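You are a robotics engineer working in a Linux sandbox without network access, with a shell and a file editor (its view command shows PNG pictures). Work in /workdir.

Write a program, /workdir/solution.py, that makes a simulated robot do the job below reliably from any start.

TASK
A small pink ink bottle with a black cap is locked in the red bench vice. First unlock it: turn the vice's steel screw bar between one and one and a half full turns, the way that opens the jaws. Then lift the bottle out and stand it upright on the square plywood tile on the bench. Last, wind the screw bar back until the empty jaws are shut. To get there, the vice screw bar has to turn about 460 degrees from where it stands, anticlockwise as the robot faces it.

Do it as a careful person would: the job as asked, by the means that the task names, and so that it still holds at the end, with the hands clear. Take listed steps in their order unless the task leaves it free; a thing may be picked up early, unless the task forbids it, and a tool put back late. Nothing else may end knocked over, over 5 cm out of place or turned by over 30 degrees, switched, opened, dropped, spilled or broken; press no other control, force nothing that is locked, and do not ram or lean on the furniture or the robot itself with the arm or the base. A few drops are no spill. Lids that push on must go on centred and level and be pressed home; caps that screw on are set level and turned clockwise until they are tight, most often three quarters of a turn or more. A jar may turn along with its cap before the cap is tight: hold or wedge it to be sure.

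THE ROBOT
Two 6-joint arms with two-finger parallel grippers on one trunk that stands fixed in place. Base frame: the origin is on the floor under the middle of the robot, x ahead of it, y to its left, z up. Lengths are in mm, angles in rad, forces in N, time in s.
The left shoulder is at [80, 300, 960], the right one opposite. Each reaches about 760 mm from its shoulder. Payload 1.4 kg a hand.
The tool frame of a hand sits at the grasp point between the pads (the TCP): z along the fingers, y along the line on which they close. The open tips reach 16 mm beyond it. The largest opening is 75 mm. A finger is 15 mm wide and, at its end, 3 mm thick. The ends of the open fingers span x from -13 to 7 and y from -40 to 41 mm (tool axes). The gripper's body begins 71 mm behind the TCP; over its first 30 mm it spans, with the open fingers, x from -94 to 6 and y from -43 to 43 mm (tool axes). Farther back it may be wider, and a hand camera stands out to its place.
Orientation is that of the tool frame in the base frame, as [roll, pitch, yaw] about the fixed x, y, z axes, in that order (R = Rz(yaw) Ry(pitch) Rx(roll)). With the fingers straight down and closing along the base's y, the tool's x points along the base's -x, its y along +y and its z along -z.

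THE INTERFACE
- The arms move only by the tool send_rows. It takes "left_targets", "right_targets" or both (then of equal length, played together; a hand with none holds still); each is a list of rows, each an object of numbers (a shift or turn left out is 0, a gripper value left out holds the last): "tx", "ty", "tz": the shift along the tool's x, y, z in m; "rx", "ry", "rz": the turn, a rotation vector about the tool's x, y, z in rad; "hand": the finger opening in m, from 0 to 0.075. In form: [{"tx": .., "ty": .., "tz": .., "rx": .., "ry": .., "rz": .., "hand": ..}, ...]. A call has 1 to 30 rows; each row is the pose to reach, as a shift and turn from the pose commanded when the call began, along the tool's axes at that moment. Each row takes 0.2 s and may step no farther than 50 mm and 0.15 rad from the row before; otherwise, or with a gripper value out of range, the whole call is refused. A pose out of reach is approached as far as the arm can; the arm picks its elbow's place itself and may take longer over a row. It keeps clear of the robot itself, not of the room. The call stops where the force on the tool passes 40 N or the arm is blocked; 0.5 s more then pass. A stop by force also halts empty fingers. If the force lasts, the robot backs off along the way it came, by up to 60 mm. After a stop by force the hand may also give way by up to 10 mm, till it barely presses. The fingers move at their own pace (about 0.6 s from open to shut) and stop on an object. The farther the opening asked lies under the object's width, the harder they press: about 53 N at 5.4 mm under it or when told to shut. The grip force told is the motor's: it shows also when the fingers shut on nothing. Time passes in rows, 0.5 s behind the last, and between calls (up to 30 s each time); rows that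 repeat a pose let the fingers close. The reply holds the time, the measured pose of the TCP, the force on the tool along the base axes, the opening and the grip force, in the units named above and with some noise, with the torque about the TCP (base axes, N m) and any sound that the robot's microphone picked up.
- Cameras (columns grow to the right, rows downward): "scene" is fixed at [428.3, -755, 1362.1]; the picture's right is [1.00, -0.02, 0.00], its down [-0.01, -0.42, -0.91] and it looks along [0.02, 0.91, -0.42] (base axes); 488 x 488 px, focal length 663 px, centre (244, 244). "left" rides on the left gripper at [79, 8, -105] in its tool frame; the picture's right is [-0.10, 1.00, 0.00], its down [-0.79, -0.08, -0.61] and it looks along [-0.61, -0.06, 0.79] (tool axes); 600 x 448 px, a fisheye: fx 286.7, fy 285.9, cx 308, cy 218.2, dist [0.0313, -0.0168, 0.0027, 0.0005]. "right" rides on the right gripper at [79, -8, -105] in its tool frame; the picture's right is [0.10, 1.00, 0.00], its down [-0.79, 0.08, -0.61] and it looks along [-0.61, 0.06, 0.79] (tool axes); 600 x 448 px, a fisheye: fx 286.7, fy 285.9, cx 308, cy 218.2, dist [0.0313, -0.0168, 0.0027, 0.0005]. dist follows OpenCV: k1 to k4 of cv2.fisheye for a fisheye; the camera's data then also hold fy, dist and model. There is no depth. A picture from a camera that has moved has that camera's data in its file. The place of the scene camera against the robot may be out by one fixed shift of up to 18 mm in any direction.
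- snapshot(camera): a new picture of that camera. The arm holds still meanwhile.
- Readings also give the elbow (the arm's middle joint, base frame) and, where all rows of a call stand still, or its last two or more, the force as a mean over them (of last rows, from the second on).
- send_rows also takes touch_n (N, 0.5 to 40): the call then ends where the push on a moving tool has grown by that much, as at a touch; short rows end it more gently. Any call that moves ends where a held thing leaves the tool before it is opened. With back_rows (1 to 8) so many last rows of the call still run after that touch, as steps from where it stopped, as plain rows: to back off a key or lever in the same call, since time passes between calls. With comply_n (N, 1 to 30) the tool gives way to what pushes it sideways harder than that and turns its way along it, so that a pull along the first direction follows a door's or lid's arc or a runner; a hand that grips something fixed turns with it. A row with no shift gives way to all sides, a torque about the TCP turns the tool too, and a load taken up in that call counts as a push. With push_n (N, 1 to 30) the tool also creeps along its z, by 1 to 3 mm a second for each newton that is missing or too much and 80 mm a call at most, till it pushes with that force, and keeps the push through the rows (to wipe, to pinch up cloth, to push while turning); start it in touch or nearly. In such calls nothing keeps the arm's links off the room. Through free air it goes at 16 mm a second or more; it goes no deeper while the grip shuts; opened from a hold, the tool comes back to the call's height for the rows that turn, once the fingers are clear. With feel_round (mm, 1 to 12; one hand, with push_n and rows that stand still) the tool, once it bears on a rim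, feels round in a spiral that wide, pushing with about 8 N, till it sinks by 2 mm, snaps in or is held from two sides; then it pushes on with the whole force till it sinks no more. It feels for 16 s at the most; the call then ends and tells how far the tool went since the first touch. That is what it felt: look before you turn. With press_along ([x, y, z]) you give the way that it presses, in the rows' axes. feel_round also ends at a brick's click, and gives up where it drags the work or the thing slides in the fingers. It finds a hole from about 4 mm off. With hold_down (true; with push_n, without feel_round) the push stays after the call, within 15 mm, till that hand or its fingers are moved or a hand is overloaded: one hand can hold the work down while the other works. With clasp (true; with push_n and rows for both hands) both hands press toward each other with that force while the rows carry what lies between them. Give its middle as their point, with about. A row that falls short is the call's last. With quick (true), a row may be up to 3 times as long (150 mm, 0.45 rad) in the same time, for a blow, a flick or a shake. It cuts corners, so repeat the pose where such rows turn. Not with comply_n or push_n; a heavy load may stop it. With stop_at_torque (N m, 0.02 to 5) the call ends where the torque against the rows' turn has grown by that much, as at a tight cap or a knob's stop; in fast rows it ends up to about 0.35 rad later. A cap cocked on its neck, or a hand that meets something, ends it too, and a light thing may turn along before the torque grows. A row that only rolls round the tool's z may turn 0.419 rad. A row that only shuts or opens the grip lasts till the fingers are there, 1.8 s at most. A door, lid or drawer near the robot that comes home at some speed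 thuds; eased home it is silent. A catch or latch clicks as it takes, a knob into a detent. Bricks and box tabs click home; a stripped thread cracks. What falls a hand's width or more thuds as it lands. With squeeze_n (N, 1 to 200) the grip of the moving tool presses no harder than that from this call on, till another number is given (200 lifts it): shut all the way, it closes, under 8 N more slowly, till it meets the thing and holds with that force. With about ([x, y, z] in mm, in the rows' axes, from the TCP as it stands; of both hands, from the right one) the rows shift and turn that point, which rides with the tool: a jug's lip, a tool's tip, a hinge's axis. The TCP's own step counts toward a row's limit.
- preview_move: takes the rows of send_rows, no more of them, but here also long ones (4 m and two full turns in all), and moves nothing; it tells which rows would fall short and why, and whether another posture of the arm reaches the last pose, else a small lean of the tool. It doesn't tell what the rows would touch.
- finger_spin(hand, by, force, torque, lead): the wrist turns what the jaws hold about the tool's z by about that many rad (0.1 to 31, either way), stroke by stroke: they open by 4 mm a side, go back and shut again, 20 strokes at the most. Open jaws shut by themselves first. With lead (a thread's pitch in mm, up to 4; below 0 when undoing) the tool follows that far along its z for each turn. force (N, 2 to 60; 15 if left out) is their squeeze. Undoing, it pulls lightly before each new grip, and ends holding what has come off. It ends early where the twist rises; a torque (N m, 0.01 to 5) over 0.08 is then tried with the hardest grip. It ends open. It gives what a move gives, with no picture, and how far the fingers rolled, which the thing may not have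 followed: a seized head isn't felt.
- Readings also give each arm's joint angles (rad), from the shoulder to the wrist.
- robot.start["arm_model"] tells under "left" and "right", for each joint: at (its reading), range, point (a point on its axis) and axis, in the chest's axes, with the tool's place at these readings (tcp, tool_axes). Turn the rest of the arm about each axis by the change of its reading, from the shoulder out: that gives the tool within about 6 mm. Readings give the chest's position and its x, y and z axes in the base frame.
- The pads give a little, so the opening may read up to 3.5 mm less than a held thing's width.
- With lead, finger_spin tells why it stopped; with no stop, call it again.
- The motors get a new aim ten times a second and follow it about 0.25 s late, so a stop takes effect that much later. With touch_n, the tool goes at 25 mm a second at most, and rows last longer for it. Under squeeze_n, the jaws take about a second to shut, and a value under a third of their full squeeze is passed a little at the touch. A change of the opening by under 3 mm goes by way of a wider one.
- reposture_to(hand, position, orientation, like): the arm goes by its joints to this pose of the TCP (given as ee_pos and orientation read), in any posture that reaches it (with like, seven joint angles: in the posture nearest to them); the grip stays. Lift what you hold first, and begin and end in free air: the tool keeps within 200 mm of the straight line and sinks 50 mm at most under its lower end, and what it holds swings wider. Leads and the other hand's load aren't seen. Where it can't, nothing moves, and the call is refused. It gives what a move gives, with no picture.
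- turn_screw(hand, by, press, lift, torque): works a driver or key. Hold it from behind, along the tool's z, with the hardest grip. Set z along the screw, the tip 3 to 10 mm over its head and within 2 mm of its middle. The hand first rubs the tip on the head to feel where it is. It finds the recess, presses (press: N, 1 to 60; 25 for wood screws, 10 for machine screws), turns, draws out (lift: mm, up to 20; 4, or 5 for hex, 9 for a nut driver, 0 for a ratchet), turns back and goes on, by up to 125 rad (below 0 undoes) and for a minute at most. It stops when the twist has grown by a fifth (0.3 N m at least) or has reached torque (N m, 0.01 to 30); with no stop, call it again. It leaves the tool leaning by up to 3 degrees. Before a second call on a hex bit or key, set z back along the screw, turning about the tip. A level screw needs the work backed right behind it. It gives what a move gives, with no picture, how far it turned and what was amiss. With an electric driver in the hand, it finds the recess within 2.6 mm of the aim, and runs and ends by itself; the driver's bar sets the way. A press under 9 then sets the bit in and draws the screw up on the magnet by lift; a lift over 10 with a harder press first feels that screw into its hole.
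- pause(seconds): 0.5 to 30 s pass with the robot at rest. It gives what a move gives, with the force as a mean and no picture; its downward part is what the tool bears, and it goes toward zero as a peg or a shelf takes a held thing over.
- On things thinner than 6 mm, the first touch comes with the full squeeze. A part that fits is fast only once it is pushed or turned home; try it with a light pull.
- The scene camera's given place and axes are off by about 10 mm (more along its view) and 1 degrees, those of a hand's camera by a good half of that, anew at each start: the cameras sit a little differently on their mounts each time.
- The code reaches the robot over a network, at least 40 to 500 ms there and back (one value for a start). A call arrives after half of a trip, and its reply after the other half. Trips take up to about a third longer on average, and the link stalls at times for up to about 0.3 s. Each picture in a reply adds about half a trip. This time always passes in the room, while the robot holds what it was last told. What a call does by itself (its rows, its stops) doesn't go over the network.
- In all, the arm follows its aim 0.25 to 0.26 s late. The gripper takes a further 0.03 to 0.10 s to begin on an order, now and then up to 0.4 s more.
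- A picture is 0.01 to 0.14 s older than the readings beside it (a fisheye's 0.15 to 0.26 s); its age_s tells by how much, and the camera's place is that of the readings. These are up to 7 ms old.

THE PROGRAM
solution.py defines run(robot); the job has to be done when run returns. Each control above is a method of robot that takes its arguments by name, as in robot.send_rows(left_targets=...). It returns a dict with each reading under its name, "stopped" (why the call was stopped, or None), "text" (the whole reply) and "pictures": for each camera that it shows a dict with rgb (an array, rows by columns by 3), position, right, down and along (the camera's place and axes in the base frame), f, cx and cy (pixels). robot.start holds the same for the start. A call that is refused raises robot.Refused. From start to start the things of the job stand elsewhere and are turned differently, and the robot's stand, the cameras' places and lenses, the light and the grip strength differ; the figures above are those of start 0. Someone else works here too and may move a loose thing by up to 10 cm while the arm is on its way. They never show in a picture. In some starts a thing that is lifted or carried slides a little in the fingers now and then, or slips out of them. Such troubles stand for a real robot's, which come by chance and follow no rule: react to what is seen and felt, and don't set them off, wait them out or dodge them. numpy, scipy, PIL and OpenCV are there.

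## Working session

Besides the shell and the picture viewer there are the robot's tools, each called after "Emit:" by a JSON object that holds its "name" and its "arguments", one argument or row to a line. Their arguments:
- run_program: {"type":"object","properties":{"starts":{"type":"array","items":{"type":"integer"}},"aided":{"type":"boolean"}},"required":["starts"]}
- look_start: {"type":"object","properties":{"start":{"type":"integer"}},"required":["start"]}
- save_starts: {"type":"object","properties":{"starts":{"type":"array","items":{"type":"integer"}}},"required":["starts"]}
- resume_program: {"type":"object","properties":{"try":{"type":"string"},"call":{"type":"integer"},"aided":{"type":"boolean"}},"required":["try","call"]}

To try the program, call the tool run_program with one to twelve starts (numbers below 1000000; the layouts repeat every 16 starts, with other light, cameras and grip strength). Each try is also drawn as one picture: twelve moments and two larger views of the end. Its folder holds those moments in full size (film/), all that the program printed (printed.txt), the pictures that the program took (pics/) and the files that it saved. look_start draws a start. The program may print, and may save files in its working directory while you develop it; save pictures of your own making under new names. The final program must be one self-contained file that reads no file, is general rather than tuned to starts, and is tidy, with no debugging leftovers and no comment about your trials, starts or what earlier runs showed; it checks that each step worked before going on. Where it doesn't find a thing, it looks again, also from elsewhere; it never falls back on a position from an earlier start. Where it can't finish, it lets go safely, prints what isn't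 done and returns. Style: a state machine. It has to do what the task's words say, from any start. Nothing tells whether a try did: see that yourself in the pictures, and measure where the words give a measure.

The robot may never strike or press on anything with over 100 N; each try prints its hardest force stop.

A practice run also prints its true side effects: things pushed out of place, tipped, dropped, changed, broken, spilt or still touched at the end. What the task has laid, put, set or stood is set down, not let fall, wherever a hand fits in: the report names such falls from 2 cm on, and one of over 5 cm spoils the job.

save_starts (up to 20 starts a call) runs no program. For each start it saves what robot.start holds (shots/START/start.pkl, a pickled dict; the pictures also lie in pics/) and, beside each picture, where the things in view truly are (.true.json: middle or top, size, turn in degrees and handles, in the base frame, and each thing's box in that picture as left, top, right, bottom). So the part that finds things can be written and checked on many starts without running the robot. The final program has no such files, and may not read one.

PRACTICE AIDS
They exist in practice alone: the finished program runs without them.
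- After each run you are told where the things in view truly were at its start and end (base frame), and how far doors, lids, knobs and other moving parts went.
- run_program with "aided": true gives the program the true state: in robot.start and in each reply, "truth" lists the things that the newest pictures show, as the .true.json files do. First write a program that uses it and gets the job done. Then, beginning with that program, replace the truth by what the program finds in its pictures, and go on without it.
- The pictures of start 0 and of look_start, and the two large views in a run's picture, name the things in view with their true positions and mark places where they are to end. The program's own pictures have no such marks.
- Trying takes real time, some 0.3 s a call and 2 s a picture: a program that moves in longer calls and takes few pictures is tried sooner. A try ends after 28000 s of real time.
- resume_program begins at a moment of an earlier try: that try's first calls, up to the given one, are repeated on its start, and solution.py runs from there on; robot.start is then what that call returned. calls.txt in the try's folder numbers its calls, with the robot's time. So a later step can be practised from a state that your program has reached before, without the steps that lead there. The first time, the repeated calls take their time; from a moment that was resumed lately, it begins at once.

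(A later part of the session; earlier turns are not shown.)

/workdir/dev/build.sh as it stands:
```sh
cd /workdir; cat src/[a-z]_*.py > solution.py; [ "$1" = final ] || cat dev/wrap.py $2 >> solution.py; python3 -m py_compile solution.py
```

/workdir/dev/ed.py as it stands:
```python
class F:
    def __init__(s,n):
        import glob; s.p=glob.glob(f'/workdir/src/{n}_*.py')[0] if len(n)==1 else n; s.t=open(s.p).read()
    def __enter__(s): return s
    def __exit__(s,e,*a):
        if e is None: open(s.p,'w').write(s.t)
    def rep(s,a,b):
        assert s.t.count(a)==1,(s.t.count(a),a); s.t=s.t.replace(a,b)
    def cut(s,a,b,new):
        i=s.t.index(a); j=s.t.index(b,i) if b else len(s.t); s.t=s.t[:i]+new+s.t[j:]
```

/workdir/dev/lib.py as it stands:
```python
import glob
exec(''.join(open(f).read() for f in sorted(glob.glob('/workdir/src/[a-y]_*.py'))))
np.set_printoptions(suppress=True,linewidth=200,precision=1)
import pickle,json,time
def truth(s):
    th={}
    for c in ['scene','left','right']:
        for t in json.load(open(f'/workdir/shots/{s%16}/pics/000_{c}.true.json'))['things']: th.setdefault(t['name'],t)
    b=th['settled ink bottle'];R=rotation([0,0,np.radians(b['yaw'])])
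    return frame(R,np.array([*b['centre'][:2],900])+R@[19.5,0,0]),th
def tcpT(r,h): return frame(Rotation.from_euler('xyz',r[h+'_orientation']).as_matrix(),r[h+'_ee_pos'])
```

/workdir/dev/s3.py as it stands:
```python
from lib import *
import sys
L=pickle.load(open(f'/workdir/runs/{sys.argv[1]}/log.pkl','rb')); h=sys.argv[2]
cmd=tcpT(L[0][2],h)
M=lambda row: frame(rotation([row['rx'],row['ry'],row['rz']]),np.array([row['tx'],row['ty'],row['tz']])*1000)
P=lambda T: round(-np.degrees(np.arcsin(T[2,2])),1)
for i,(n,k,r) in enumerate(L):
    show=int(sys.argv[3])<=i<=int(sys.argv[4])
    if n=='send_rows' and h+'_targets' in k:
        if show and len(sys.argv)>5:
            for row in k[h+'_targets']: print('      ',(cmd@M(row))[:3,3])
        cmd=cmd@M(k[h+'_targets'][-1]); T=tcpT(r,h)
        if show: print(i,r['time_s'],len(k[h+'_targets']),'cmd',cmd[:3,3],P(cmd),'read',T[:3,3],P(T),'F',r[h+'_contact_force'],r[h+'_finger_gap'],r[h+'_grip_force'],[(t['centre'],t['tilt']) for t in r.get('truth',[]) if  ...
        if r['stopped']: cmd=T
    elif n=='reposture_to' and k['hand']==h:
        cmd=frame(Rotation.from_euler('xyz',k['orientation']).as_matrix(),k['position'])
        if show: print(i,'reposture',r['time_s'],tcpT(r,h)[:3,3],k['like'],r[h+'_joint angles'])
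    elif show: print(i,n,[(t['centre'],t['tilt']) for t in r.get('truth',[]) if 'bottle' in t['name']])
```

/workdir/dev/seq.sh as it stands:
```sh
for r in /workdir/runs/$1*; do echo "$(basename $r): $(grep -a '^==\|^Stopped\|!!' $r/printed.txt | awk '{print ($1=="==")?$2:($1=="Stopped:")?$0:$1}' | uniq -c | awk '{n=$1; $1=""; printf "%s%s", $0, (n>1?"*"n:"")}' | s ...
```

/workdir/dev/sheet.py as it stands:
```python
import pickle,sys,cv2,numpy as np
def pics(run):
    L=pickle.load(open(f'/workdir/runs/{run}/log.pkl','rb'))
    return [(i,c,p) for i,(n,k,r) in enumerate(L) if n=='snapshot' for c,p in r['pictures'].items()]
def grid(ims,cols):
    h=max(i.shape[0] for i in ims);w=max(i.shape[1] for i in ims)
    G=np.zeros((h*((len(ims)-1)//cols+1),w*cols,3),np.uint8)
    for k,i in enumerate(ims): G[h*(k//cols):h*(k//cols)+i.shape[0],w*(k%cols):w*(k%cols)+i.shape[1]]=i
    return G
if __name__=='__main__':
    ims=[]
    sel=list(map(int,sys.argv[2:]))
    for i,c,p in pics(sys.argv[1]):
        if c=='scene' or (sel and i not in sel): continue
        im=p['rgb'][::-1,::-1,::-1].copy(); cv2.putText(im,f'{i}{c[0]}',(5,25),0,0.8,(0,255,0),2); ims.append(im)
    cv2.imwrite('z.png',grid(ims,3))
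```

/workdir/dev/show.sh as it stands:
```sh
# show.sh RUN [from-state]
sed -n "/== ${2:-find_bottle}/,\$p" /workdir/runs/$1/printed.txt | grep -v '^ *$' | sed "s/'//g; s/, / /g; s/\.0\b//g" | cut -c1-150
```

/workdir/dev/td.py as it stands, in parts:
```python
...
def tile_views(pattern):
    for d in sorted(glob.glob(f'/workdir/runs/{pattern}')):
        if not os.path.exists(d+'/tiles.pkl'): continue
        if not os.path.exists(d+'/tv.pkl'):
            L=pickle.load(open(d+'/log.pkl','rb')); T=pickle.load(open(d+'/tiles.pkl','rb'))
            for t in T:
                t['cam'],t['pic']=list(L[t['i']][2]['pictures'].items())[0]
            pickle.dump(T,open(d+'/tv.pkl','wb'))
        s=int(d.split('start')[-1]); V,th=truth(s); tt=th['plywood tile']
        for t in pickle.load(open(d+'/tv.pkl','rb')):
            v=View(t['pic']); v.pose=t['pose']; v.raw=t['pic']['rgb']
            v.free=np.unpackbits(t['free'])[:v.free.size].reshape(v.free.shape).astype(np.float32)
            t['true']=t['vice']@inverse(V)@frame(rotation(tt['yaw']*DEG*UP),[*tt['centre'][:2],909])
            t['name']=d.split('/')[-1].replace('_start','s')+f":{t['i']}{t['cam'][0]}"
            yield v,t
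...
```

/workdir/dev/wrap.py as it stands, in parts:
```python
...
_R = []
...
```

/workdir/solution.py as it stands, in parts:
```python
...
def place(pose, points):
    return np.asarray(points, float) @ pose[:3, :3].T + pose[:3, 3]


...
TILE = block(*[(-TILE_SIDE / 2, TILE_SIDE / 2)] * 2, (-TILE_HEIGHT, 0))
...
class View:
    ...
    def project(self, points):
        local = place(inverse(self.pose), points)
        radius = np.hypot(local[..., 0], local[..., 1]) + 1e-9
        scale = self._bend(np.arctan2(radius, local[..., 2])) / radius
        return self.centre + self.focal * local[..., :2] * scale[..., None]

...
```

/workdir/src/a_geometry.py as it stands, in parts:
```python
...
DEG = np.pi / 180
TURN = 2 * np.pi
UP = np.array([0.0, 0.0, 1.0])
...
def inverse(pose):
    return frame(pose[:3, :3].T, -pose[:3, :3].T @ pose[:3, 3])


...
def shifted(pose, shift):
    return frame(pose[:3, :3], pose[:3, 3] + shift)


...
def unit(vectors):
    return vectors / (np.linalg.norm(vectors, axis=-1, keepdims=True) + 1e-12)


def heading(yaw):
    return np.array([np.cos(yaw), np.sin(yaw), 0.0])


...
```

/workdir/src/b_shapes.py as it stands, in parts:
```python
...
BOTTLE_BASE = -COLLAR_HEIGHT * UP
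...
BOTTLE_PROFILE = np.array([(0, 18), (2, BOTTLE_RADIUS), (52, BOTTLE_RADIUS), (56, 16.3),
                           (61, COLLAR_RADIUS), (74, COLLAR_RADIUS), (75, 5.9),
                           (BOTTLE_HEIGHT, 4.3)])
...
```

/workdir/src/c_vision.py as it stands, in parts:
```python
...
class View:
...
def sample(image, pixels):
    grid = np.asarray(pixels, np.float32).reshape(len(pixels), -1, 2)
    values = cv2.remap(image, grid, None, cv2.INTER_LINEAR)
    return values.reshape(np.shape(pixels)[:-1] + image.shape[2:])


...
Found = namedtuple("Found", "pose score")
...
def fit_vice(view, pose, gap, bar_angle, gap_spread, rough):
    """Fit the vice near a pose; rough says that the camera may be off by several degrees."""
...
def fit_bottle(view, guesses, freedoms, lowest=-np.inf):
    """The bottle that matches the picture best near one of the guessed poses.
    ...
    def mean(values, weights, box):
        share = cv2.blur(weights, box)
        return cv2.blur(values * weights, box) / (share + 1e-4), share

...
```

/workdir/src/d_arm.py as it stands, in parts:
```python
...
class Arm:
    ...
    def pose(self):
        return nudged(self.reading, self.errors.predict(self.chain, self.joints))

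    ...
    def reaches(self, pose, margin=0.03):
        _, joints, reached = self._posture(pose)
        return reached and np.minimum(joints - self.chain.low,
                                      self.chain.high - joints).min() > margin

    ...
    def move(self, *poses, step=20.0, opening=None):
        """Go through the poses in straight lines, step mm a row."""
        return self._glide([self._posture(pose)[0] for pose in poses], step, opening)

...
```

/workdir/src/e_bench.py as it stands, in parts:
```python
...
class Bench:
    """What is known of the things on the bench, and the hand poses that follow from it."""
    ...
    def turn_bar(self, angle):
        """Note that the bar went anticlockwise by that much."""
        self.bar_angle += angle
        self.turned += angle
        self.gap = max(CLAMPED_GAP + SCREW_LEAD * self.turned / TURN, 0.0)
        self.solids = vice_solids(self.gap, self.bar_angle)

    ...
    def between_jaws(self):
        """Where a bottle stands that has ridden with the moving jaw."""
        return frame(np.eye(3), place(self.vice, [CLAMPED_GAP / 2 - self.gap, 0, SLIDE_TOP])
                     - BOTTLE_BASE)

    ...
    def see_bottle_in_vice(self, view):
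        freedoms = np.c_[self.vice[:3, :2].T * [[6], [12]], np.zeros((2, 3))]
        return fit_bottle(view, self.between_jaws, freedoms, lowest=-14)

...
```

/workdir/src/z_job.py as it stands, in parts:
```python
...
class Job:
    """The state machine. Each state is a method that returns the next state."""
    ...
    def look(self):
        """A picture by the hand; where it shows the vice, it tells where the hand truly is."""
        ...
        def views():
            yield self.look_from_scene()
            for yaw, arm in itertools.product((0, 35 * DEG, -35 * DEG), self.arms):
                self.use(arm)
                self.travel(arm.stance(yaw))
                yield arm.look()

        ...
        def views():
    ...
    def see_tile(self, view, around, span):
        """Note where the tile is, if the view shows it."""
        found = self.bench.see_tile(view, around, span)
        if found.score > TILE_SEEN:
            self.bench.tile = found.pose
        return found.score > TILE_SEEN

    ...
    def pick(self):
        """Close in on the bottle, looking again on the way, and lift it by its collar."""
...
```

```bash
cd /workdir/dev; export OMP_NUM_THREADS=1; cp ../solution.py bak/final_014.py; grep -ah '!!' ../runs/013*/printed.txt | sed 's/hand out of reach, approached as far as the arm can//' | cut -c1-170; sh show.sh 013_start11 plan | grep -v 'fit_vice\|settle\|grasp' | sed '/== check_placed/,$d'; python3 s3.py 013_start11 right 66 76; cat > z2.py <<'E'
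from td import *
from sheet import grid
import sys
ims=[]
for v,t in tile_views(sys.argv[1]):
    if t['name'] in sys.argv[2:]:
        im=v.raw[...,::-1].copy(); im[v.free*v.wood<0.5]//=2
        for p in v.project(place(t['true'],TILE.corners[4:])): cv2.circle(im,tuple(map(int,p)),3,(0,255,0),-1)
        ims.append(im[::-1,::-1])
cv2.imwrite('z.png',grid(ims,2))
E
python3 z2.py '013*' 013s14:75r 013s7:77l 013s1:77l 013s6:76l
```

```text
  !![71] {'right ': 'row 1 (row 1: the arm is stretched; short by 4.0 mm and 0.0 rad)'}
  !![157] {'right ': "row 1 (row 1: the arm can't take that pose from this posture; short by 0.0 mm and 0.052 rad)"}
  !![166] {'right ': "row 1 (row 1: the arm can't take that pose from this posture; short by 0.0 mm and 0.052 rad)"}
  !![184] {'right ': "row 1 (row 1: the arm can't take that pose from this posture; short by 0.0 mm and 0.052 rad)"}
  !![226] {'right ': "row 1 (row 1: the arm can't take that pose from this posture; short by 0.0 mm and 0.052 rad)"}
  !![246] {'right ': "row 1 (row 1: the arm can't take that pose from this posture; short by 0.0 mm and 0.052 rad)"}
  !![29] {'right ': "row 1 (row 1: the arm can't take that pose from this posture; short by 0.0 mm and 0.052 rad)"}
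  !![128] {'right ': "row 1 (row 1: the arm can't take that pose from this posture; short by 0.0 mm and 0.052 rad)"}
  !![29] {'right ': "row 1 (row 1: the arm can't take that pose from this posture; short by 0.0 mm and 0.052 rad)"}
  !![238] {'right ': "row 1 (row 1: the arm can't take that pose from this posture; short by 0.0 mm and 0.052 rad)"}
== plan t 85.7 cpu 7 (turned 459) left
      stand left (([685.8 234.7 981.8] yaw -6 pitch 29) 4)
      stand right None
  [53r] (bottle [645 -150 1010] 0) (d tile [695 258 904] 0)
      find_tile 1.02 [698. 232. 909.]
== pick t 95.6 cpu 11 (turned 459) right
  [55r] (bottle [645 -150 1010] 0) (d tile [695 258 904] 0)
      see_bottle 0.59 ([660.8 -177.3 1030] yaw 0 pitch -90)
  [57r] (bottle [645 -150 1010] 0) (d tile [695 258 904] 0)
  [59r] (bottle [645 -150 1010] 0) (d tile [695 258 904] 0)
      grip 19.3 ([660.2 -177.6 1037] yaw 12 pitch 28.4)
== carry t 116.9 cpu 12 (turned 459) right
  [67r] (bottle [641 -152 1088] 1) (d tile [695 258 904] 0)
      still_held 19.3 ([5.9 0.4 -0.2] pitch 31 roll -1)
      stand right (([684.4 13.6 974.7] yaw 27 pitch 25.7) 7)
  !![71] {right hand out of reach approached as far as the arm can: row 1 (row 1: the arm is stretched; short by 4 mm and 0 rad)}
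== carry t 124.6 cpu 13 (turned 459) right
  [73r] (bottle [631 -47 1097] 2) (d tile [695 258 904] 0)
      still_held 19.3 ([6.9 0.1 -2.2] pitch 31 roll -1)
      stand right (([686.1 14.7 975.4] yaw 27 pitch 23.4) 4)
== aim t 130.7 cpu 14 (turned 459) right
  [77r] (bottle [632 13 1001] 4) (d tile [695 258 904] 0)
      still_held 19.3 ([6.9 0.1 -2.2] pitch 31 roll -1)
      stand right (([686 14.7 975.5] yaw 27 pitch 23.4) 4)
== set_down t 134.5 cpu 14 (turned 459) right
      sink True ([689.4 17.6 978.4] yaw 27 pitch 21.3) base [695.2  21.2 905.7]
  [84r] (bottle [682 42 948] 1) (d tile [695 258 904] 0)
      still_held 19.9 ([6.8 0.2 -1.4] pitch 24 roll 0)
66 116.9 8 cmd [ 646.3 -150.4 1117.4] 28.1 read [ 643.9 -151.4 1116.9] 28.5 F [-7.4, -2.0, -5.2] 19.3 49.7 [([641.0, -152.0, 1088.0], 1)]
67 snapshot [([641.0, -152.0, 1088.0], 1)]
68 119.5 3 cmd [ 642.9 -132.5 1125.5] 28.1 read [ 640.9 -135.4 1124.8] 28.7 F [3.0, 0.6, 1.7] 19.3 49.6 [([639.0, -138.0, 1095.0], 1)]
69 121.1 3 cmd [ 640.   -94.7 1127.1] 27.2 read [ 638.6  -97.  1127.1] 27.6 F [-10.8, -4.8, -6.3] 19.3 50.1 [([637.0, -99.0, 1098.0], 1)]
70 122.5 3 cmd [ 634.5  -57.7 1126.6] 24.9 read [ 633.3  -60.1 1114.1] 26.7 F [-1.7, -1.0, -2.9] 19.3 50.0 [([632.0, -63.0, 1083.0], 1)]
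71 123.6 3 cmd [ 628.7  -21.2 1136.6] 22.6 read [ 632.   -43.4 1134.3] 24.7 F [-6.2, -3.4, -4.1] 19.3 50.5 [([632.0, -46.0, 1104.0], 3)]
72 reposture 124.6 [ 631.2  -43.9 1127.9] [0.445, 0.857, 0.0, 0.356, 0.792, 1.672, 0.054] [0.443, 0.855, 0.0, 0.372, 0.798, 1.67, 0.054]
73 snapshot [([631.0, -47.0, 1097.0], 2)]
74 127.3 3 cmd [ 629.7  -29.1 1132.3] 23.5 read [ 628.8  -31.7 1122.7] 25.2 F [8.9, 4.2, 4.0] 19.3 50.4 [([629.0, -35.0, 1091.0], 2)]
75 129.5 7 cmd [ 634.3    4.8 1037.4] 23.3 read [ 632.9    2.6 1028.2] 24.9 F [3.6, 1.7, 0.9] 19.3 50.1 [([633.0, -2.0, 996.0], 2)]
76 130.7 2 cmd [ 634.5   20.8 1037.1] 22.5 read [ 631.5   17.5 1032.5] 23.8 F [-11.7, -8.0, -4.8] 19.3 50.0 [([632.0, 13.0, 1001.0], 4)]
```

View /workdir/dev/z.png

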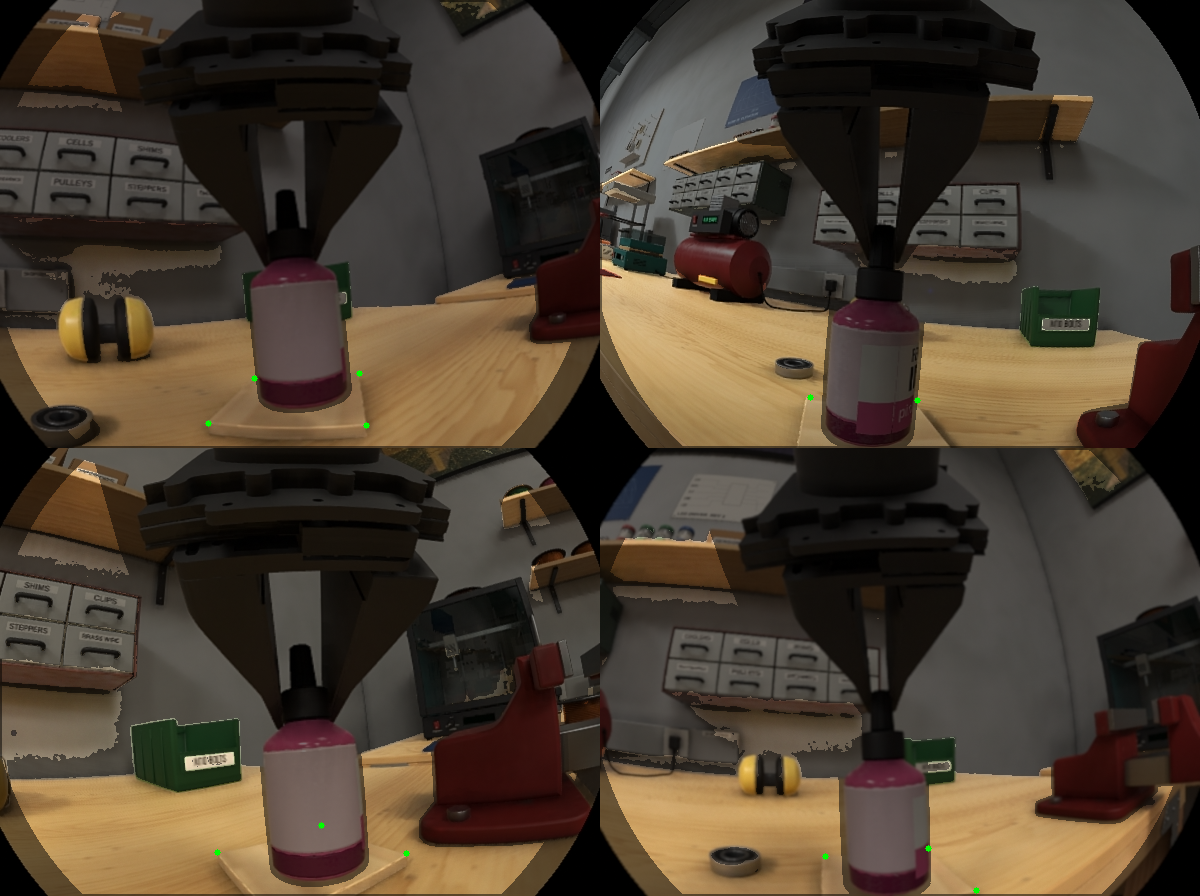

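```bash
cd /workdir/dev; export OMP_NUM_THREADS=1; cat > held.sh <<'E'
for r in /workdir/runs/$1*; do echo "$(basename $r): $(grep -a 'still_held\|== pick' $r/printed.txt | sed "s/== pick.*/|/; s/ *still_held //; s/'pitch', /p/; s/'roll', /r/; s/[][(),]//g" | awk '{ if ($1=="|") printf " || "; else printf "[%.0f x%.0f z%.0f %s] ", $1,$2,$4,$5 }')"; done
E
sh held.sh 012; sh held.sh 013; python3 s3.py 013_start14 right 59 75 | cut -c1-170;  python3 s3.py 013_start7 left 61 77 | cut -c1-170
```

```text
012_start0:  || [75 x0 z0 ]  || [20 x5 z2 p24] [20 x5 z2 p24] [20 x5 z2 p24]  || [9 x23 z12 p25] [9 x29 z13 p21] 
012_start1:  || [19 x4 z-2 p24] [19 x4 z-3 p25] [19 x4 z-2 p24] [19 x4 z-3 p24]  || [20 x6 z3 p24] [20 x6 z2 p25] [20 x5 z3 p24] [20 x6 z4 p23]  || [20 x5 z3 p25] [20 x5 z3 p26] [20 x5 z3 p25] [20 x6 z3 p24]  || [20 x4 z2 p24] [20 x4 z1 p25] [20 x4 z2 p24] [20 x4 z3 p23]  || 
012_start13:  || [10 x18 z12 p30] [10 x18 z12 p31] [10 x18 z12 p31] 
012_start2:  || [19 x4 z-1 p25] [19 x5 z-1 p25] [19 x6 z-1 p23]  || [20 x2 z3 p23] [20 x2 z4 p23] [20 x2 z3 p23]  || [20 x2 z3 p24] [20 x2 z3 p23] [20 x2 z3 p23]  || [20 x5 z4 p24] [20 x5 z4 p24] [20 x5 z4 p23]  || [19 x3 z4 p24] [19 x3 z4 p24] [19 x3 z4 p23]  || [19 x2 z5 p23] [19 x2 z5 p23] [19 x3 z5 p23] 
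012_start24:  || [20 x8 z-2 p32] [20 x8 z-2 p31] [20 x8 z-2 p31]  || [19 x4 z0 p31] [19 x4 z0 p31] [19 x4 z-0 p31] 
012_start5:  || [19 x4 z-2 p24] [19 x5 z-3 p24] [19 x5 z-3 p23]  || [19 x9 z7 p27] [19 x9 z7 p26] [19 x10 z6 p27] 
013_start1:  || [20 x4 z1 p25] [20 x5 z-1 p26] [20 x5 z1 p23] 
013_start10:  || [19 x5 z-1 p24] [19 x5 z-3 p25] [19 x6 z-2 p24] 
013_start11:  || [19 x6 z-0 p31] [19 x7 z-2 p31] [19 x7 z-2 p31] [20 x7 z-1 p24]  || [20 x4 z2 p25] [20 x4 z3 p24] [20 x4 z3 p23] 
013_start14:  || [9 x20 z12 p25] [9 x21 z11 p26] [9 x20 z11 p26] [9 x21 z11 p26]  || [20 x2 z2 p24] [19 x2 z1 p24] [19 x2 z1 p24] 
013_start15:  || [20 x5 z0 p26] [20 x5 z0 p26] [20 x5 z1 p25] 
013_start2:  || [19 x6 z-1 p26] [19 x6 z-1 p24] [19 x6 z-1 p23] 
013_start28:  || [18 x7 z-6 p31] [18 x7 z-6 p31] [18 x7 z-6 p31] 
013_start3:  || [19 x6 z-3 p26] [19 x7 z-3 p25] [19 x7 z-2 p24] 
013_start4:  || [20 x3 z-0 p26] [20 x3 z2 p26] [20 x3 z1 p24] 
013_start6:  || [20 x4 z-0 p26] [20 x4 z1 p25] [20 x4 z1 p24] 
013_start7:  || [9 x28 z11 p23] [9 x28 z10 p24] [9 x28 z11 p24] [9 x28 z11 p23]  || [20 x2 z3 p24] [20 x2 z2 p25] [20 x2 z3 p23] 
013_start9:  || [19 x7 z-3 p24] [19 x7 z-4 p25] [19 x7 z-3 p22] 
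59 106.4 2 cmd [ 528.9 -299.3 1056.1] 22.5 read [ 527.  -299.7 1056.3] 22.6 F [0.2, 1.1, 0.4] 34.4 0.0 [([545.0, -300.0, 1010.0], 0)]
60 107.7 2 cmd [ 531.5 -299.1 1055.1] 22.5 read [ 527.8 -299.6 1053.5] 22.9 F [-3.1, 0.2, -1.9] 34.4 0.1 [([545.0, -300.0, 1010.0], 0)]
61 109.0 2 cmd [ 532.2 -299.  1059.4] 21.8 read [ 529.8 -299.7 1057.2] 22.2 F [-2.8, 0.4, -0.3] 34.4 0.1 [([545.0, -300.0, 1010.0], 0)]
62 110.9 5 cmd [ 550.1 -301.1 1040.2] 22.5 read [ 546.1 -300.7 1039. ] 23.0 F [-3.4, 1.1, -1.4] 34.4 0.1 [([545.0, -300.0, 1010.0], 0)]
63 112.4 3 cmd [ 555.9 -302.  1037.5] 22.0 read [ 553.1 -301.6 1038.6] 22.2 F [-3.1, -0.6, 0.8] 34.4 0.0 [([545.0, -300.0, 1010.0], 0)]
64 113.9 3 cmd [ 551.3 -301.4 1031.7] 23.0 read [ 552.4 -301.4 1037.1] 22.3 F [0.2, 0.8, 1.4] 34.4 0.1 [([545.0, -300.0, 1010.0], 0)]
65 115.9 4 cmd [ 551.3 -301.4 1031.7] 23.0 read [ 552.4 -301.  1037.1] 22.3 F [1.0, 0.2, 1.7] 18.7 59.8 [([545.0, -300.0, 1010.0], 0)]
66 118.7 9 cmd [ 551.4 -301.2 1117.1] 22.5 read [ 550.5 -301.4 1104.5] 24.2 F [-0.3, 0.2, -2.9] 9.3 60.4 [([552.0, -302.0, 1058.0], 1)]
67 120.4 4 cmd [ 552.2 -301.1 1129.7] 20.8 read [ 551.3 -301.6 1115. ] 23.1 F [0.8, 0.1, -2.3] 9.3 60.1 [([554.0, -302.0, 1069.0], 1)]
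68 snapshot [([554.0, -302.0, 1069.0], 1)]
69 123.2 4 cmd [ 554.6 -281.6 1156.5] 23.3 read [ 551.6 -283.6 1149.5] 24.3 F [-4.0, -1.1, -3.9] 9.3 59.9 [([553.0, -286.0, 1104.0], 1)]
70 124.8 3 cmd [ 560.8 -242.1 1151.4] 23.6 read [ 556.7 -244.5 1143.3] 24.9 F [-4.4, -0.8, -3.5] 9.3 60.3 [([558.0, -247.0, 1097.0], 1)]
71 126.3 3 cmd [ 567.  -202.5 1150.7] 23.8 read [ 565.2 -204.9 1146.4] 24.7 F [-5.2, -0.9, -4.4] 9.3 59.2 [([567.0, -207.0, 1100.0], 1)]
72 128.4 6 cmd [ 573.8 -162.9 1052.8] 24.1 read [ 570.6 -164.3 1053.7] 24.7 F [0.9, -0.7, 1.6] 9.3 60.0 [([573.0, -167.0, 1008.0], 1)]
73 130.2 4 cmd [ 580.1 -123.2 1028.6] 24.3 read [ 576.2 -127.  1022.5] 25.5 F [-0.1, -0.8, 0.7] 9.3 59.5 [([577.0, -130.0, 976.0], 2)]
74 131.8 3 cmd [ 586.1  -83.6 1034.8] 24.6 read [ 582.9  -87.1 1032.1] 25.3 F [-4.3, -1.8, -2.8] 9.3 59.5 [([585.0, -90.0, 986.0], 1)]
75 snapshot [([585.0, -90.0, 986.0], 1)]
61 100.7 2 cmd [ 648.9  180.7 1060.9] 20.7 read [ 645.8  179.4 1062.7] 20.9 F [-5.5, 0.0, -1.8] 33.9 0.1 [([668.0, 173.0, 1010.0], 0)]
62 102.2 4 cmd [ 666.2  175.7 1045.5] 21.0 read [ 662.   175.6 1046.5] 21.3 F [-5.7, 0.8, -2.0] 33.9 0.1 [([668.0, 173.0, 1010.0], 0)]
63 103.5 3 cmd [ 672.4  175.7 1040.7] 20.7 read [ 668.9  174.6 1042.6] 21.1 F [-5.6, 0.5, -1.8] 33.9 0.0 [([668.0, 173.0, 1010.0], 0)]
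64 105.2 4 cmd [ 672.4  175.7 1040.7] 20.7 read [ 669.8  175.  1043.5] 20.8 F [-4.3, -0.4, -0.5] 19.7 57.9 [([669.0, 174.0, 1010.0], 1)]
65 107.5 8 cmd [ 668.1  174.3 1122.1] 21.0 read [ 666.   175.1 1119.6] 21.4 F [-7.2, 2.1, -3.1] 9.2 58.4 [([666.0, 177.0, 1063.0], 4)]
66 snapshot [([666.0, 177.0, 1063.0], 4)]
67 109.9 4 cmd [ 653.4  188.9 1157.9] 21.3 read [ 654.5  184.9 1135.9] 24.2 F [8.2, -2.9, 3.0] 9.2 58.1 [([652.0, 185.0, 1078.0], 5)]
68 111.2 3 cmd [ 627.9  218.2 1166.9] 21.2 read [ 627.8  215.3 1153.1] 23.6 F [8.6, -2.4, 4.6] 9.2 58.3 [([625.0, 215.0, 1096.0], 4)]
69 112.7 3 cmd [ 602.5  247.5 1166.5] 21.1 read [ 602.3  245.7 1153.7] 23.0 F [-1.7, -0.1, -3.3] 9.2 58.0 [([600.0, 245.0, 1097.0], 3)]
70 115.0 8 cmd [ 577.4  276.5 1040. ] 20.9 read [ 576.3  275.3 1033.2] 22.3 F [3.9, -1.1, 2.0] 9.1 58.2 [([575.0, 274.0, 977.0], 2)]
71 116.3 3 cmd [ 552.1  305.5 1034.4] 20.9 read [ 550.8  303.4 1023.6] 23.2 F [5.4, -0.8, -0.1] 9.1 57.3 [([548.0, 302.0, 968.0], 3)]
72 117.6 3 cmd [ 526.9  334.6 1038.1] 20.8 read [ 528.7  333.2 1031.6] 22.4 F [4.9, -0.5, 0.0] 9.1 58.0 [([527.0, 331.0, 976.0], 1)]
73 118.9 3 cmd [ 501.7  363.8 1043.5] 20.8 read [ 502.4  363.  1037.8] 22.0 F [4.5, -0.1, 1.3] 9.1 57.1 [([501.0, 360.0, 982.0], 1)]
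74 120.2 3 cmd [ 476.5  393.  1042.4] 20.8 read [ 478.6  391.5 1038.3] 21.8 F [4.7, 0.3, 0.7] 9.1 58.2 [([477.0, 389.0, 983.0], 1)]
75 121.6 3 cmd [ 451.3  422.3 1040.7] 20.8 read [ 452.5  421.4 1036.3] 21.8 F [2.2, -1.0, 0.1] 9.1 58.3 [([451.0, 418.0, 981.0], 1)]
76 122.7 2 cmd [ 438.7  437.  1040.9] 20.8 read [ 439.9  436.5 1036.7] 21.6 F [3.3, 0.5, 0.4] 9.1 58.2 [([439.0, 433.0, 981.0], 2)]
77 snapshot [([439.0, 433.0, 981.0], 2)]
```

```bash
cd /workdir/dev; export OMP_NUM_THREADS=1; cat > iv.py <<'E'
from lib import *
import re,sys
for d in sorted(sum([glob.glob(f'/workdir/runs/{p}*') for p in sys.argv[1:]],[])):
    V=pickle.load(open(d+'/tiles.pkl','rb'))[0]['vice']; txt=open(d+'/printed.txt').read()
    turned=float(re.search(r"== pick .*'turned', (-?\d+)",txt)[1]); b=Bench(V); b.turn_bar(turned*DEG)
    t=txt[txt.index('== pick'):]
    num=lambda pat: np.array(eval(re.search(pat,t)[1]))
    est=num(r'see_bottle \S+ \((\[.*?\])'); g=num(r' grip \S+ \((\[.*?\])'); gp=num(r'grasp \w+ \((\[.*?\])')
    m=re.search(r'still_held (\S+) \((\[.*?\])',t)
    print(d[-11:],'est-between',(est-b.between_jaws[:3,3])@V[:3,:3],'grip-plan',(g-gp)@V[:3,:3],m and (m[1],m[2]))
E
python3 iv.py 012 013
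```

```text
/012_start0 est-between [ 7.1 -0.9  0. ] grip-plan [1.  0.2 1.5] ('19.6', '[4.7, 0.3, 2.2]')
/012_start1 est-between [ 1.2 -4.5  0. ] grip-plan [ 0.4 -0.9 -0.4] ('19.0', '[3.7, -0.3, -2.0]')
012_start13 est-between [ 2.7 -0.3  0. ] grip-plan [-0.6  0.1 -0.3] ('9.5', '[17.9, 0.0, 12.0]')
/012_start2 est-between [ 5.2 -0.3  0. ] grip-plan [-0.1  0.6 -0.4] ('19.3', '[4.5, 0.6, -0.6]')
012_start24 est-between [ 4.4 -1.   0. ] grip-plan [2.  0.1 2.4] ('19.7', '[8.0, -0.1, -1.8]')
/012_start5 est-between [ 5.6 -0.3  0. ] grip-plan [ 0.8 -0.  -0.4] ('19.0', '[4.4, 0.2, -2.4]')
/013_start1 est-between [ 0.9 -4.   0. ] grip-plan [-0.3 -0.1  0.2] ('19.5', '[4.2, -0.3, 1.0]')
013_start10 est-between [ 3.3 -1.9  0. ] grip-plan [ 1.7 -0.1  1.7] ('19.3', '[5.1, 0.1, -1.4]')
013_start11 est-between [3.9 0.2 0. ] grip-plan [1.8 0.2 2.2] ('19.3', '[5.9, 0.4, -0.2]')
013_start14 est-between [ 7.8 -1.8  0. ] grip-plan [0.5 0.2 0.7] ('9.3', '[20.5, -0.0, 11.8]')
013_start15 est-between [ 0.5 -3.9  0. ] grip-plan [ 0.5 -1.1  0.9] ('19.5', '[5.1, 0.1, 0.0]')
/013_start2 est-between [ 5.5 -0.5  0. ] grip-plan [ 0.5 -0.5  0.3] ('19.2', '[5.8, 0.5, -1.4]')
013_start28 est-between [ 7.2 -1.1  0. ] grip-plan [ 0.7  0.1 -0.5] ('18.5', '[6.6, 0.1, -5.6]')
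/013_start3 est-between [ 6.  -1.3  0. ] grip-plan [ 0.7 -0.2  0.9] ('19.4', '[6.3, 0.2, -3.0]')
/013_start4 est-between [ 0.2 -2.9  0. ] grip-plan [ 0.1 -0.4 -0.4] ('20.0', '[3.3, 0.3, -0.4]')
/013_start6 est-between [ 0.3 -3.2  0. ] grip-plan [ 0.  -1.1 -0.4] ('19.5', '[4.0, 0.1, -0.2]')
/013_start7 est-between [ 1.9 -3.3  0. ] grip-plan [ 1.1 -1.5  1.8] ('9.2', '[27.6, 1.3, 10.9]')
/013_start9 est-between [ 7.2 -1.7  0. ] grip-plan [ 0.7 -0.2  0.5] ('19.0', '[7.0, -0.0, -3.0]')
```

```bash
cd /workdir/dev; export OMP_NUM_THREADS=1; cat > iv2.py <<'E'
from lib import *
import re,sys,data
from sheet import grid
out=[];ims=[]
for d in sorted(sum([glob.glob(f'/workdir/runs/{p}*') for p in sys.argv[1:]],[])):
    V=pickle.load(open(d+'/tiles.pkl','rb'))[0]['vice']; txt=open(d+'/printed.txt').read()
    turned=float(re.search(r"== pick .*'turned', (-?\d+)",txt)[1]); b=Bench(V); b.turn_bar(turned*DEG)
    m=re.search(r'\[(\d+)([lr])\]',txt[txt.index('== pick'):]); h={'l':'left','r':'right'}[m[2]]
    v,T,l,tr=data.views(d.split('/')[-1],h)[int(m[1])]; v.pose=T@v.pose
    for rough in (True,False):
        f=fit_vice(v,V,b.gap,b.bar_angle,0.3,rough); v.pose=V@inverse(f.pose)@v.pose
    fr=np.c_[V[:3,:2].T*[[6],[12]],np.zeros((2,3))]; row=[]
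    for dz in (0,3,5):
        r=fit_bottle(v,shifted(b.between_jaws,dz*UP),fr,lowest=-14); row+=list(((r.pose-b.between_jaws)[:3,3]@V[:3,:3])[:2])
    ray=unit(b.between_jaws[:3,3]-v.pose[:3,3])
    out.append(row); print(d[-11:],round(f.share,2),'elev',round(-np.arcsin(ray[2])/DEG),np.array(row))
    if len(ims)<6 and len(out)%3==1:
        c=v.project(b.between_jaws[:3,3]); im=cv2.resize(cv2.getRectSubPix(v.raw,(81,81),tuple(map(float,c)))[...,::-1],None,fx=5,fy=5,interpolation=cv2.INTER_CUBIC)
        for hh,rr in BOTTLE_PROFILE[[2,4,5,7]]:
            for a in np.arange(16)*TURN/16: cv2.circle(im,tuple(((v.project(place(b.between_jaws,rr*heading(a)+hh*UP+BOTTLE_BASE))-c)*5+202).astype(int).tolist()),1,(0,255,0),-1)
        ims.append(im[::-1,::-1])
print(np.mean(out,0),np.std(out,0)); cv2.imwrite('z.png',grid(ims,3))
E
python3 iv2.py 012 013
```

```text
/012_start0 0.77 elev 35 [ 7.   0.1  3.   0.1 -0.2  0.1]
/012_start1 0.93 elev 26 [ 0.9 -4.2 -1.3  1.3 -2.8  5. ]
012_start13 0.79 elev 32 [ 3.8  0.1 -0.9  0.1 -4.   0.1]
/012_start2 0.82 elev 30 [ 5.1 -0.6  0.2 -1.  -3.5 -1.3]
012_start24 0.82 elev 30 [ 4.4 -1.2 -1.  -0.9 -4.8 -0.8]
/012_start5 0.86 elev 26 [ 5.9  0.2  0.1 -0.3 -4.  -0.5]
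/013_start1 0.93 elev 26 [ 0.6 -3.7 -1.5  1.8 -3.1  5.7]
013_start10 0.77 elev 27 [ 3.3 -1.7 -2.3 -1.4 -6.  -1.1]
013_start11 0.85 elev 28 [ 3.8  1.1 -1.6  0.2 -5.3 -0.4]
013_start14 0.77 elev 32 [ 7.9 -1.9  0.6 -1.4 -3.2 -1.1]
013_start15 0.92 elev 29 [ 0.2 -3.7 -1.7  1.3 -2.9  4.5]
/013_start2 0.85 elev 30 [ 5.3  0.3  0.1 -0.1 -3.3 -0.4]
013_start28 0.79 elev 34 [ 7.3 -0.6  2.6 -0.5 -0.2 -0.4]
/013_start3 0.77 elev 32 [ 7.8 -1.5 -0.4 -1.7 -3.5 -1.8]
/013_start4 0.89 elev 28 [ 0.2 -2.7 -2.3  2.1 -3.9  5.3]
/013_start6 0.95 elev 26 [ 0.  -2.6 -2.1  2.9 -3.6  6.8]
/013_start7 0.85 elev 26 [ 1.8 -3.2 -1.6  1.9 -3.7  5.2]
/013_start9 0.72 elev 35 [ 7.2 -0.   2.9 -0.1  0.3 -0.1]
[ 4.  -1.4 -0.4  0.2 -3.2  1.4] [2.8 1.6 1.7 1.3 1.6 2.9]
```

View /workdir/dev/z.png

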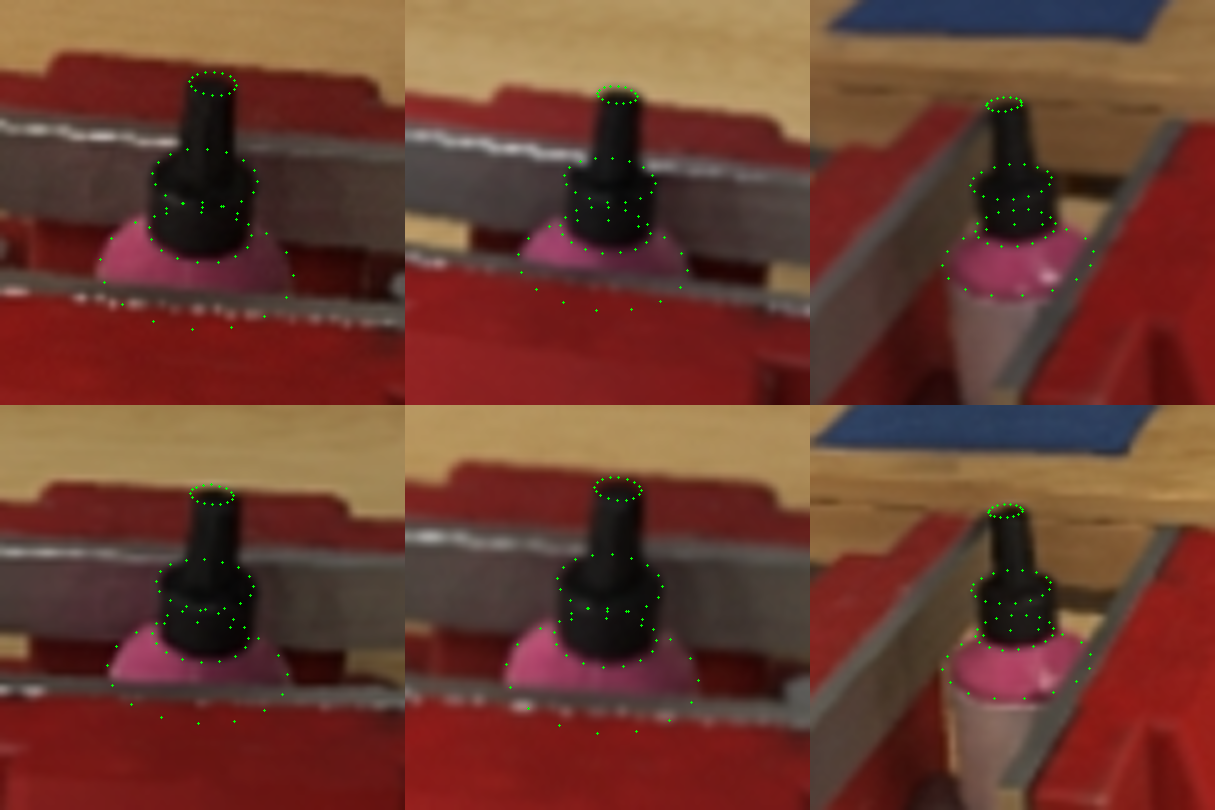

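```bash
cd /workdir/dev; export OMP_NUM_THREADS=1; cat > e5.py <<'E'
from ed import F
with F('e') as f:
    f.rep('''    def see_bottle_in_vice(self, view):
        freedoms = np.c_[self.vice[:3, :2].T * [[6], [12]], np.zeros((2, 3))]
        return fit_bottle(view, self.between_jaws, freedoms, lowest=-14)
''','''    def see_bottle_in_vice(self, view):
        """Only its top shows over the jaws, and on its own that looks a little too high."""
        freedoms = np.c_[self.vice[:3, :2].T * [[6], [12]], np.zeros((2, 3))]
        found = fit_bottle(view, shifted(self.between_jaws, 2.5 * UP), freedoms, lowest=-14)
        return Found(shifted(found.pose, -2.5 * UP), found.score)
''')
    f.rep("np.array([3.0, 0.0, 4.5])","np.array([2.5, 0.0, 4.0])")
with F('d') as f:
    f.rep('''            moved = self.move(*(shifted(pose, sag * UP) for pose in poses[first:first + 2]), step=25)
            if not moved or self.opening < opening - 3:
''','''            leg = [shifted(pose, sag * UP) if self.reaches(shifted(pose, sag * UP), 0) else pose
                   for pose in poses[first:first + 2]]
            if not self.move(*leg, step=25) or self.opening < opening - 3:
''')
with F('z') as f:
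    f.rep('''        bench, tile = self.bench, self.bench.tile
        if self.see_tile(self.look(), tile[:3, 3], 130):''','''        bench, tile, view = self.bench, self.bench.tile, self.look()
        in_sight = sample(view.free, view.project(place(tile, TILE.corners[4:]))).sum() > 2.5
        if self.see_tile(view, tile[:3, 3], 130):''')
    f.rep("elif not self.lost_tile:","elif in_sight and not self.lost_tile:")
E
python3 e5.py; cat > t_tile.py <<'E'
Job.shut = lambda self: None
_shifts = [(0, 90), (70, 0), (-60, 30), (0, -50), (45, 45)]
_pk = Job.pick
def _p(self):
    r = _pk(self)
    if _shifts and _armed:
        _armed.pop(); s = _shifts.pop(0); print('TEST shift', s)
        self.bench.tile = shifted(self.bench.tile, np.r_[s, 0])
    return r
_p.__name__ = 'pick'; Job.pick = _p
_armed = [1]
def _again(self):
    if not _shifts: return None
    _armed.append(1); self.allowance = 0; self.lost_tile = False
    return self.plan
Job.shut = _again
class Counter(dict):
    def __getitem__(self, k): return 0 if len(_R[0].log) < 700 else 99
E
cd ..; sh dev/build.sh dev dev/t_tile.py
```

```text
(no output)
```

Emit:
{"name": "run_program", "arguments": {
  "starts": [3,15],
  "aided": true
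}}

```text
start 3: the program ran to its end; ended at 451 s after 330 calls; force stops 0; side effects: none; picture: runs/015_start3/film.png
truly, at the start (base frame, mm): vice screw bar middle [512.0, -300.0, 946.0], turned to 2340.0 degrees (shut 0.0, open 200.0); settled ink bottle middle [603.0, -300.0, 1010.0], turned 0.0 degrees; plywood tile middle [657.0, 8.0, 904.0], turned -179.0 degrees; damp filament spool middle [140.0, -856.0, 932.0], turned -180.0 degrees; new filament spool middle [440.0, -826.0, 932.0], turned -180.0 degrees; new ball bearing middle [766.0, 202.0, 906.0], turned -90.0 degrees
truly, at the end (base frame, mm): vice screw bar middle [504.0, -300.0, 946.0], turned to 2799.4 degrees (shut 0.0, open 200.0); settled ink bottle middle [652.0, 12.0, 956.0], turned 28.0 degrees; plywood tile middle [657.0, 8.0, 904.0], turned -178.0 degrees; vice jaw middle [579.0, -300.0, 970.0], slid to 46.7 (shut 0.0, open 80.0)
truly, parts that move: vice screw bar turns from 0 (shut) to 200 (open) degrees: 2340 at the start, 2340 to 2799.5 on the way, 2799.4 at the end; vice jaw slides from 0 (shut) to 80 (open) mm: 39 at the start, 39 to 46.7 on the way, 46.7 at the end

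start 15: the program ran to its end; ended at 255 s after 159 calls; force stops 0; side effects: ink settled tipped; picture: runs/015_start15/film.png
truly, at the start (base frame, mm): vice screw bar middle [503.0, 8.0, 946.0], turned to 2340.0 degrees (shut 0.0, open 200.0); settled ink bottle middle [568.0, 73.0, 1010.0], turned 45.0 degrees; plywood tile middle [547.0, 359.0, 904.0], turned 41.0 degrees; new ball bearing middle [320.0, 551.0, 906.0], turned -45.0 degrees; vice jaw middle [556.0, 61.0, 970.0], slid to 39.0 (shut 0.0, open 80.0); damp filament spool middle [634.0, -648.0, 932.0], turned -135.0 degrees; new filament spool middle [824.0, -414.0, 932.0], turned -135.0 degrees
truly, at the end (base frame, mm): vice screw bar middle [498.0, 3.0, 946.0], turned to 2796.3 degrees (shut 0.0, open 200.0); settled ink bottle middle [674.0, 379.0, 919.0], turned 108.0 degrees; plywood tile middle [547.0, 359.0, 904.0], turned 41.0 degrees; new ball bearing middle [320.0, 551.0, 906.0], turned -45.0 degrees; damp filament spool middle [634.0, -648.0, 932.0], turned -135.0 degrees; vice jaw middle [551.0, 56.0, 970.0], slid to 46.6 (shut 0.0, open 80.0)
truly, parts that move: vice screw bar turns from 0 (shut) to 200 (open) degrees: 2340 at the start, 2340 to 2796.3 on the way, 2796.3 at the end; vice jaw slides from 0 (shut) to 80 (open) mm: 39 at the start, 39 to 46.6 on the way, 46.6 at the end
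```

```bash
cd /workdir/dev; sh seq.sh 015; for s in 3 15; do sh show.sh 015_start$s pick | grep -v 'fit_vice\|settle\|grasp\|stand' | grep -A2 'TEST\|== check_tile\|Stopped\|== check_placed' | grep -v '^--\|== carry\|see_bottle' | cut -c1-90 | head -70; done
```

```text
015_start15:  unlock*3 c_unlocked f_bottle f_tile plan pick carry c_tile carry c_tile aim set_down c_placed plan pick carry c_tile aim set_down c_placed f_bottle Stopped: the bottle is nowhere to be seen. Not done: shut the vice. !![157]
015_start3:  unlock*2 !![29] unlock c_unlocked f_bottle f_tile plan pick carry c_tile aim set_down c_placed plan pick carry c_tile aim set_down c_placed plan pick carry c_tile carry c_tile aim set_down c_placed plan pick carry c_tile carry aim set_down c_placed plan pick carry c_tile aim set_down c_placed plan pick carry c_tile carry c_tile aim set_down c_placed plan pick carry c_tile carry c_tile aim set_down c_placed
TEST shift (0 90)
  [68r] (bottle [594 -301 1086] 2) (d tile [657 8 904] 0)
== check_tile t 115 cpu 12 (turned 457) right
  [79r] (bottle [609 62 978] 1) (d tile [657 8 904] 0)
      find_tile 0.58 [675.   6. 909.]
== check_placed t 129.8 cpu 13 (turned 457) right
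  [93r] (bottle [658 99 948] 0) (d tile [657 8 904] 0)
== check_tile t 164.8 cpu 18 (turned 457) left
  [115l] (bottle [609 45 981] 4) (d tile [657 8 904] 0)
      find_tile 0.86 [662.  12. 909.]
== check_placed t 181.8 cpu 20 (turned 457) left
  [130l] (bottle [657 20 956] 0) (d tile [657 8 904] 0)
TEST shift (70 0)
  [146l] (bottle [648 25 975] 1) (d tile [657 8 904] 0)
== check_tile t 211 cpu 25 (turned 457) left
  [149l] (bottle [668 35 984] 3) (d tile [657 8 904] 0)
      find_tile 0.69 [667.  18. 909.]
== check_tile t 215.6 cpu 26 (turned 457) left
  [154l] (bottle [605 48 978] 4) (d tile [657 8 904] 0)
      find_tile 0.77 [661.  14. 909.]
== check_placed t 235.2 cpu 27 (turned 457) left
  [171l] (bottle [657 23 956] 0) (d tile [657 8 904] 0)
TEST shift (-60 30)
  [187l] (bottle [648 27 976] 1) (d tile [657 8 904] 0)
== check_tile t 266.9 cpu 33 (turned 457) left
  [192l] (bottle [546 69 981] 5) (d tile [657 8 904] 0)
      find_tile 0.29 [663. -15. 909.]
== check_placed t 288.5 cpu 34 (turned 457) left
  [211l] (bottle [683 104 948] 0) (d tile [657 8 904] 0)
== check_tile t 322.2 cpu 40 (turned 457) left
  [234l] (bottle [610 34 980] 5) (d tile [657 8 904] 0)
      find_tile 1.02 [663.   8. 909.]
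== check_placed t 338.4 cpu 41 (turned 457) left
  [249l] (bottle [658 11 956] 0) (d tile [657 8 904] 0)
TEST shift (0 -50)
  [267l] (bottle [649 15 975] 1) (d tile [657 8 904] 0)
== check_tile t 369.7 cpu 46 (turned 457) left
  [270l] (bottle [618 -8 981] 4) (d tile [657 8 904] 0)
      find_tile 0.85 [665.   4. 909.]
== check_tile t 373.5 cpu 48 (turned 457) left
  [274l] (bottle [598 29 979] 4) (d tile [657 8 904] 0)
      find_tile 1 [666.   9. 909.]
== check_placed t 389.1 cpu 49 (turned 457) left
  [288l] (bottle [650 7 956] 0) (d tile [657 8 904] 0)
TEST shift (45 45)
  [305l] (bottle [642 11 978] 1) (d tile [657 8 904] 0)
== check_tile t 420.9 cpu 55 (turned 457) left
  [309l] (bottle [646 72 978] 4) (d tile [657 8 904] 0)
      find_tile 0.87 [668.   5. 909.]
== check_tile t 424.5 cpu 56 (turned 457) left
  [313l] (bottle [604 35 979] 4) (d tile [657 8 904] 0)
      find_tile 0.92 [659.   5. 909.]
== check_placed t 442.1 cpu 57 (turned 457) left
  [329l] (bottle [652 12 956] 0) (d tile [657 8 904] 0)
TEST shift (0 90)
  [69l] (bottle [561 69 1092] 1) (d tile [547 359 904] 0)
== check_tile t 128.9 cpu 14 (turned 450) left
  [80l] (bottle [488 431 985] 5) (d tile [547 359 904] 0)
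      find_tile 0.99 [558. 358. 909.]
== check_tile t 134.2 cpu 15 (turned 450) left
  [85l] (bottle [486 357 983] 4) (d tile [547 359 904] 0)
      find_tile 1.04 [557. 357. 909.]
== check_placed t 153.4 cpu 16 (turned 450) left
  [100l] (bottle [549 359 956] 0) (d tile [547 359 904] 0)
TEST shift (70 0)
  [118l] (bottle [540 358 978] 1) (d tile [547 359 904] 0)
== check_tile t 189.3 cpu 24 (turned 450) left
  [120l] (bottle [553 358 991] 2) (d tile [547 359 904] 0)
      find_tile 0.26 [645. 366. 909.]
== check_placed t 212.8 cpu 25 (turned 450) left
  [138l] (bottle [674 379 919] 90) (d tile [547 359 904] 0)
Stopped: the bottle is nowhere to be seen. Not done: shut the vice.
  !![157] {right hand out of reach approached as far as the arm can: row 3 (row 3: joint 4
```

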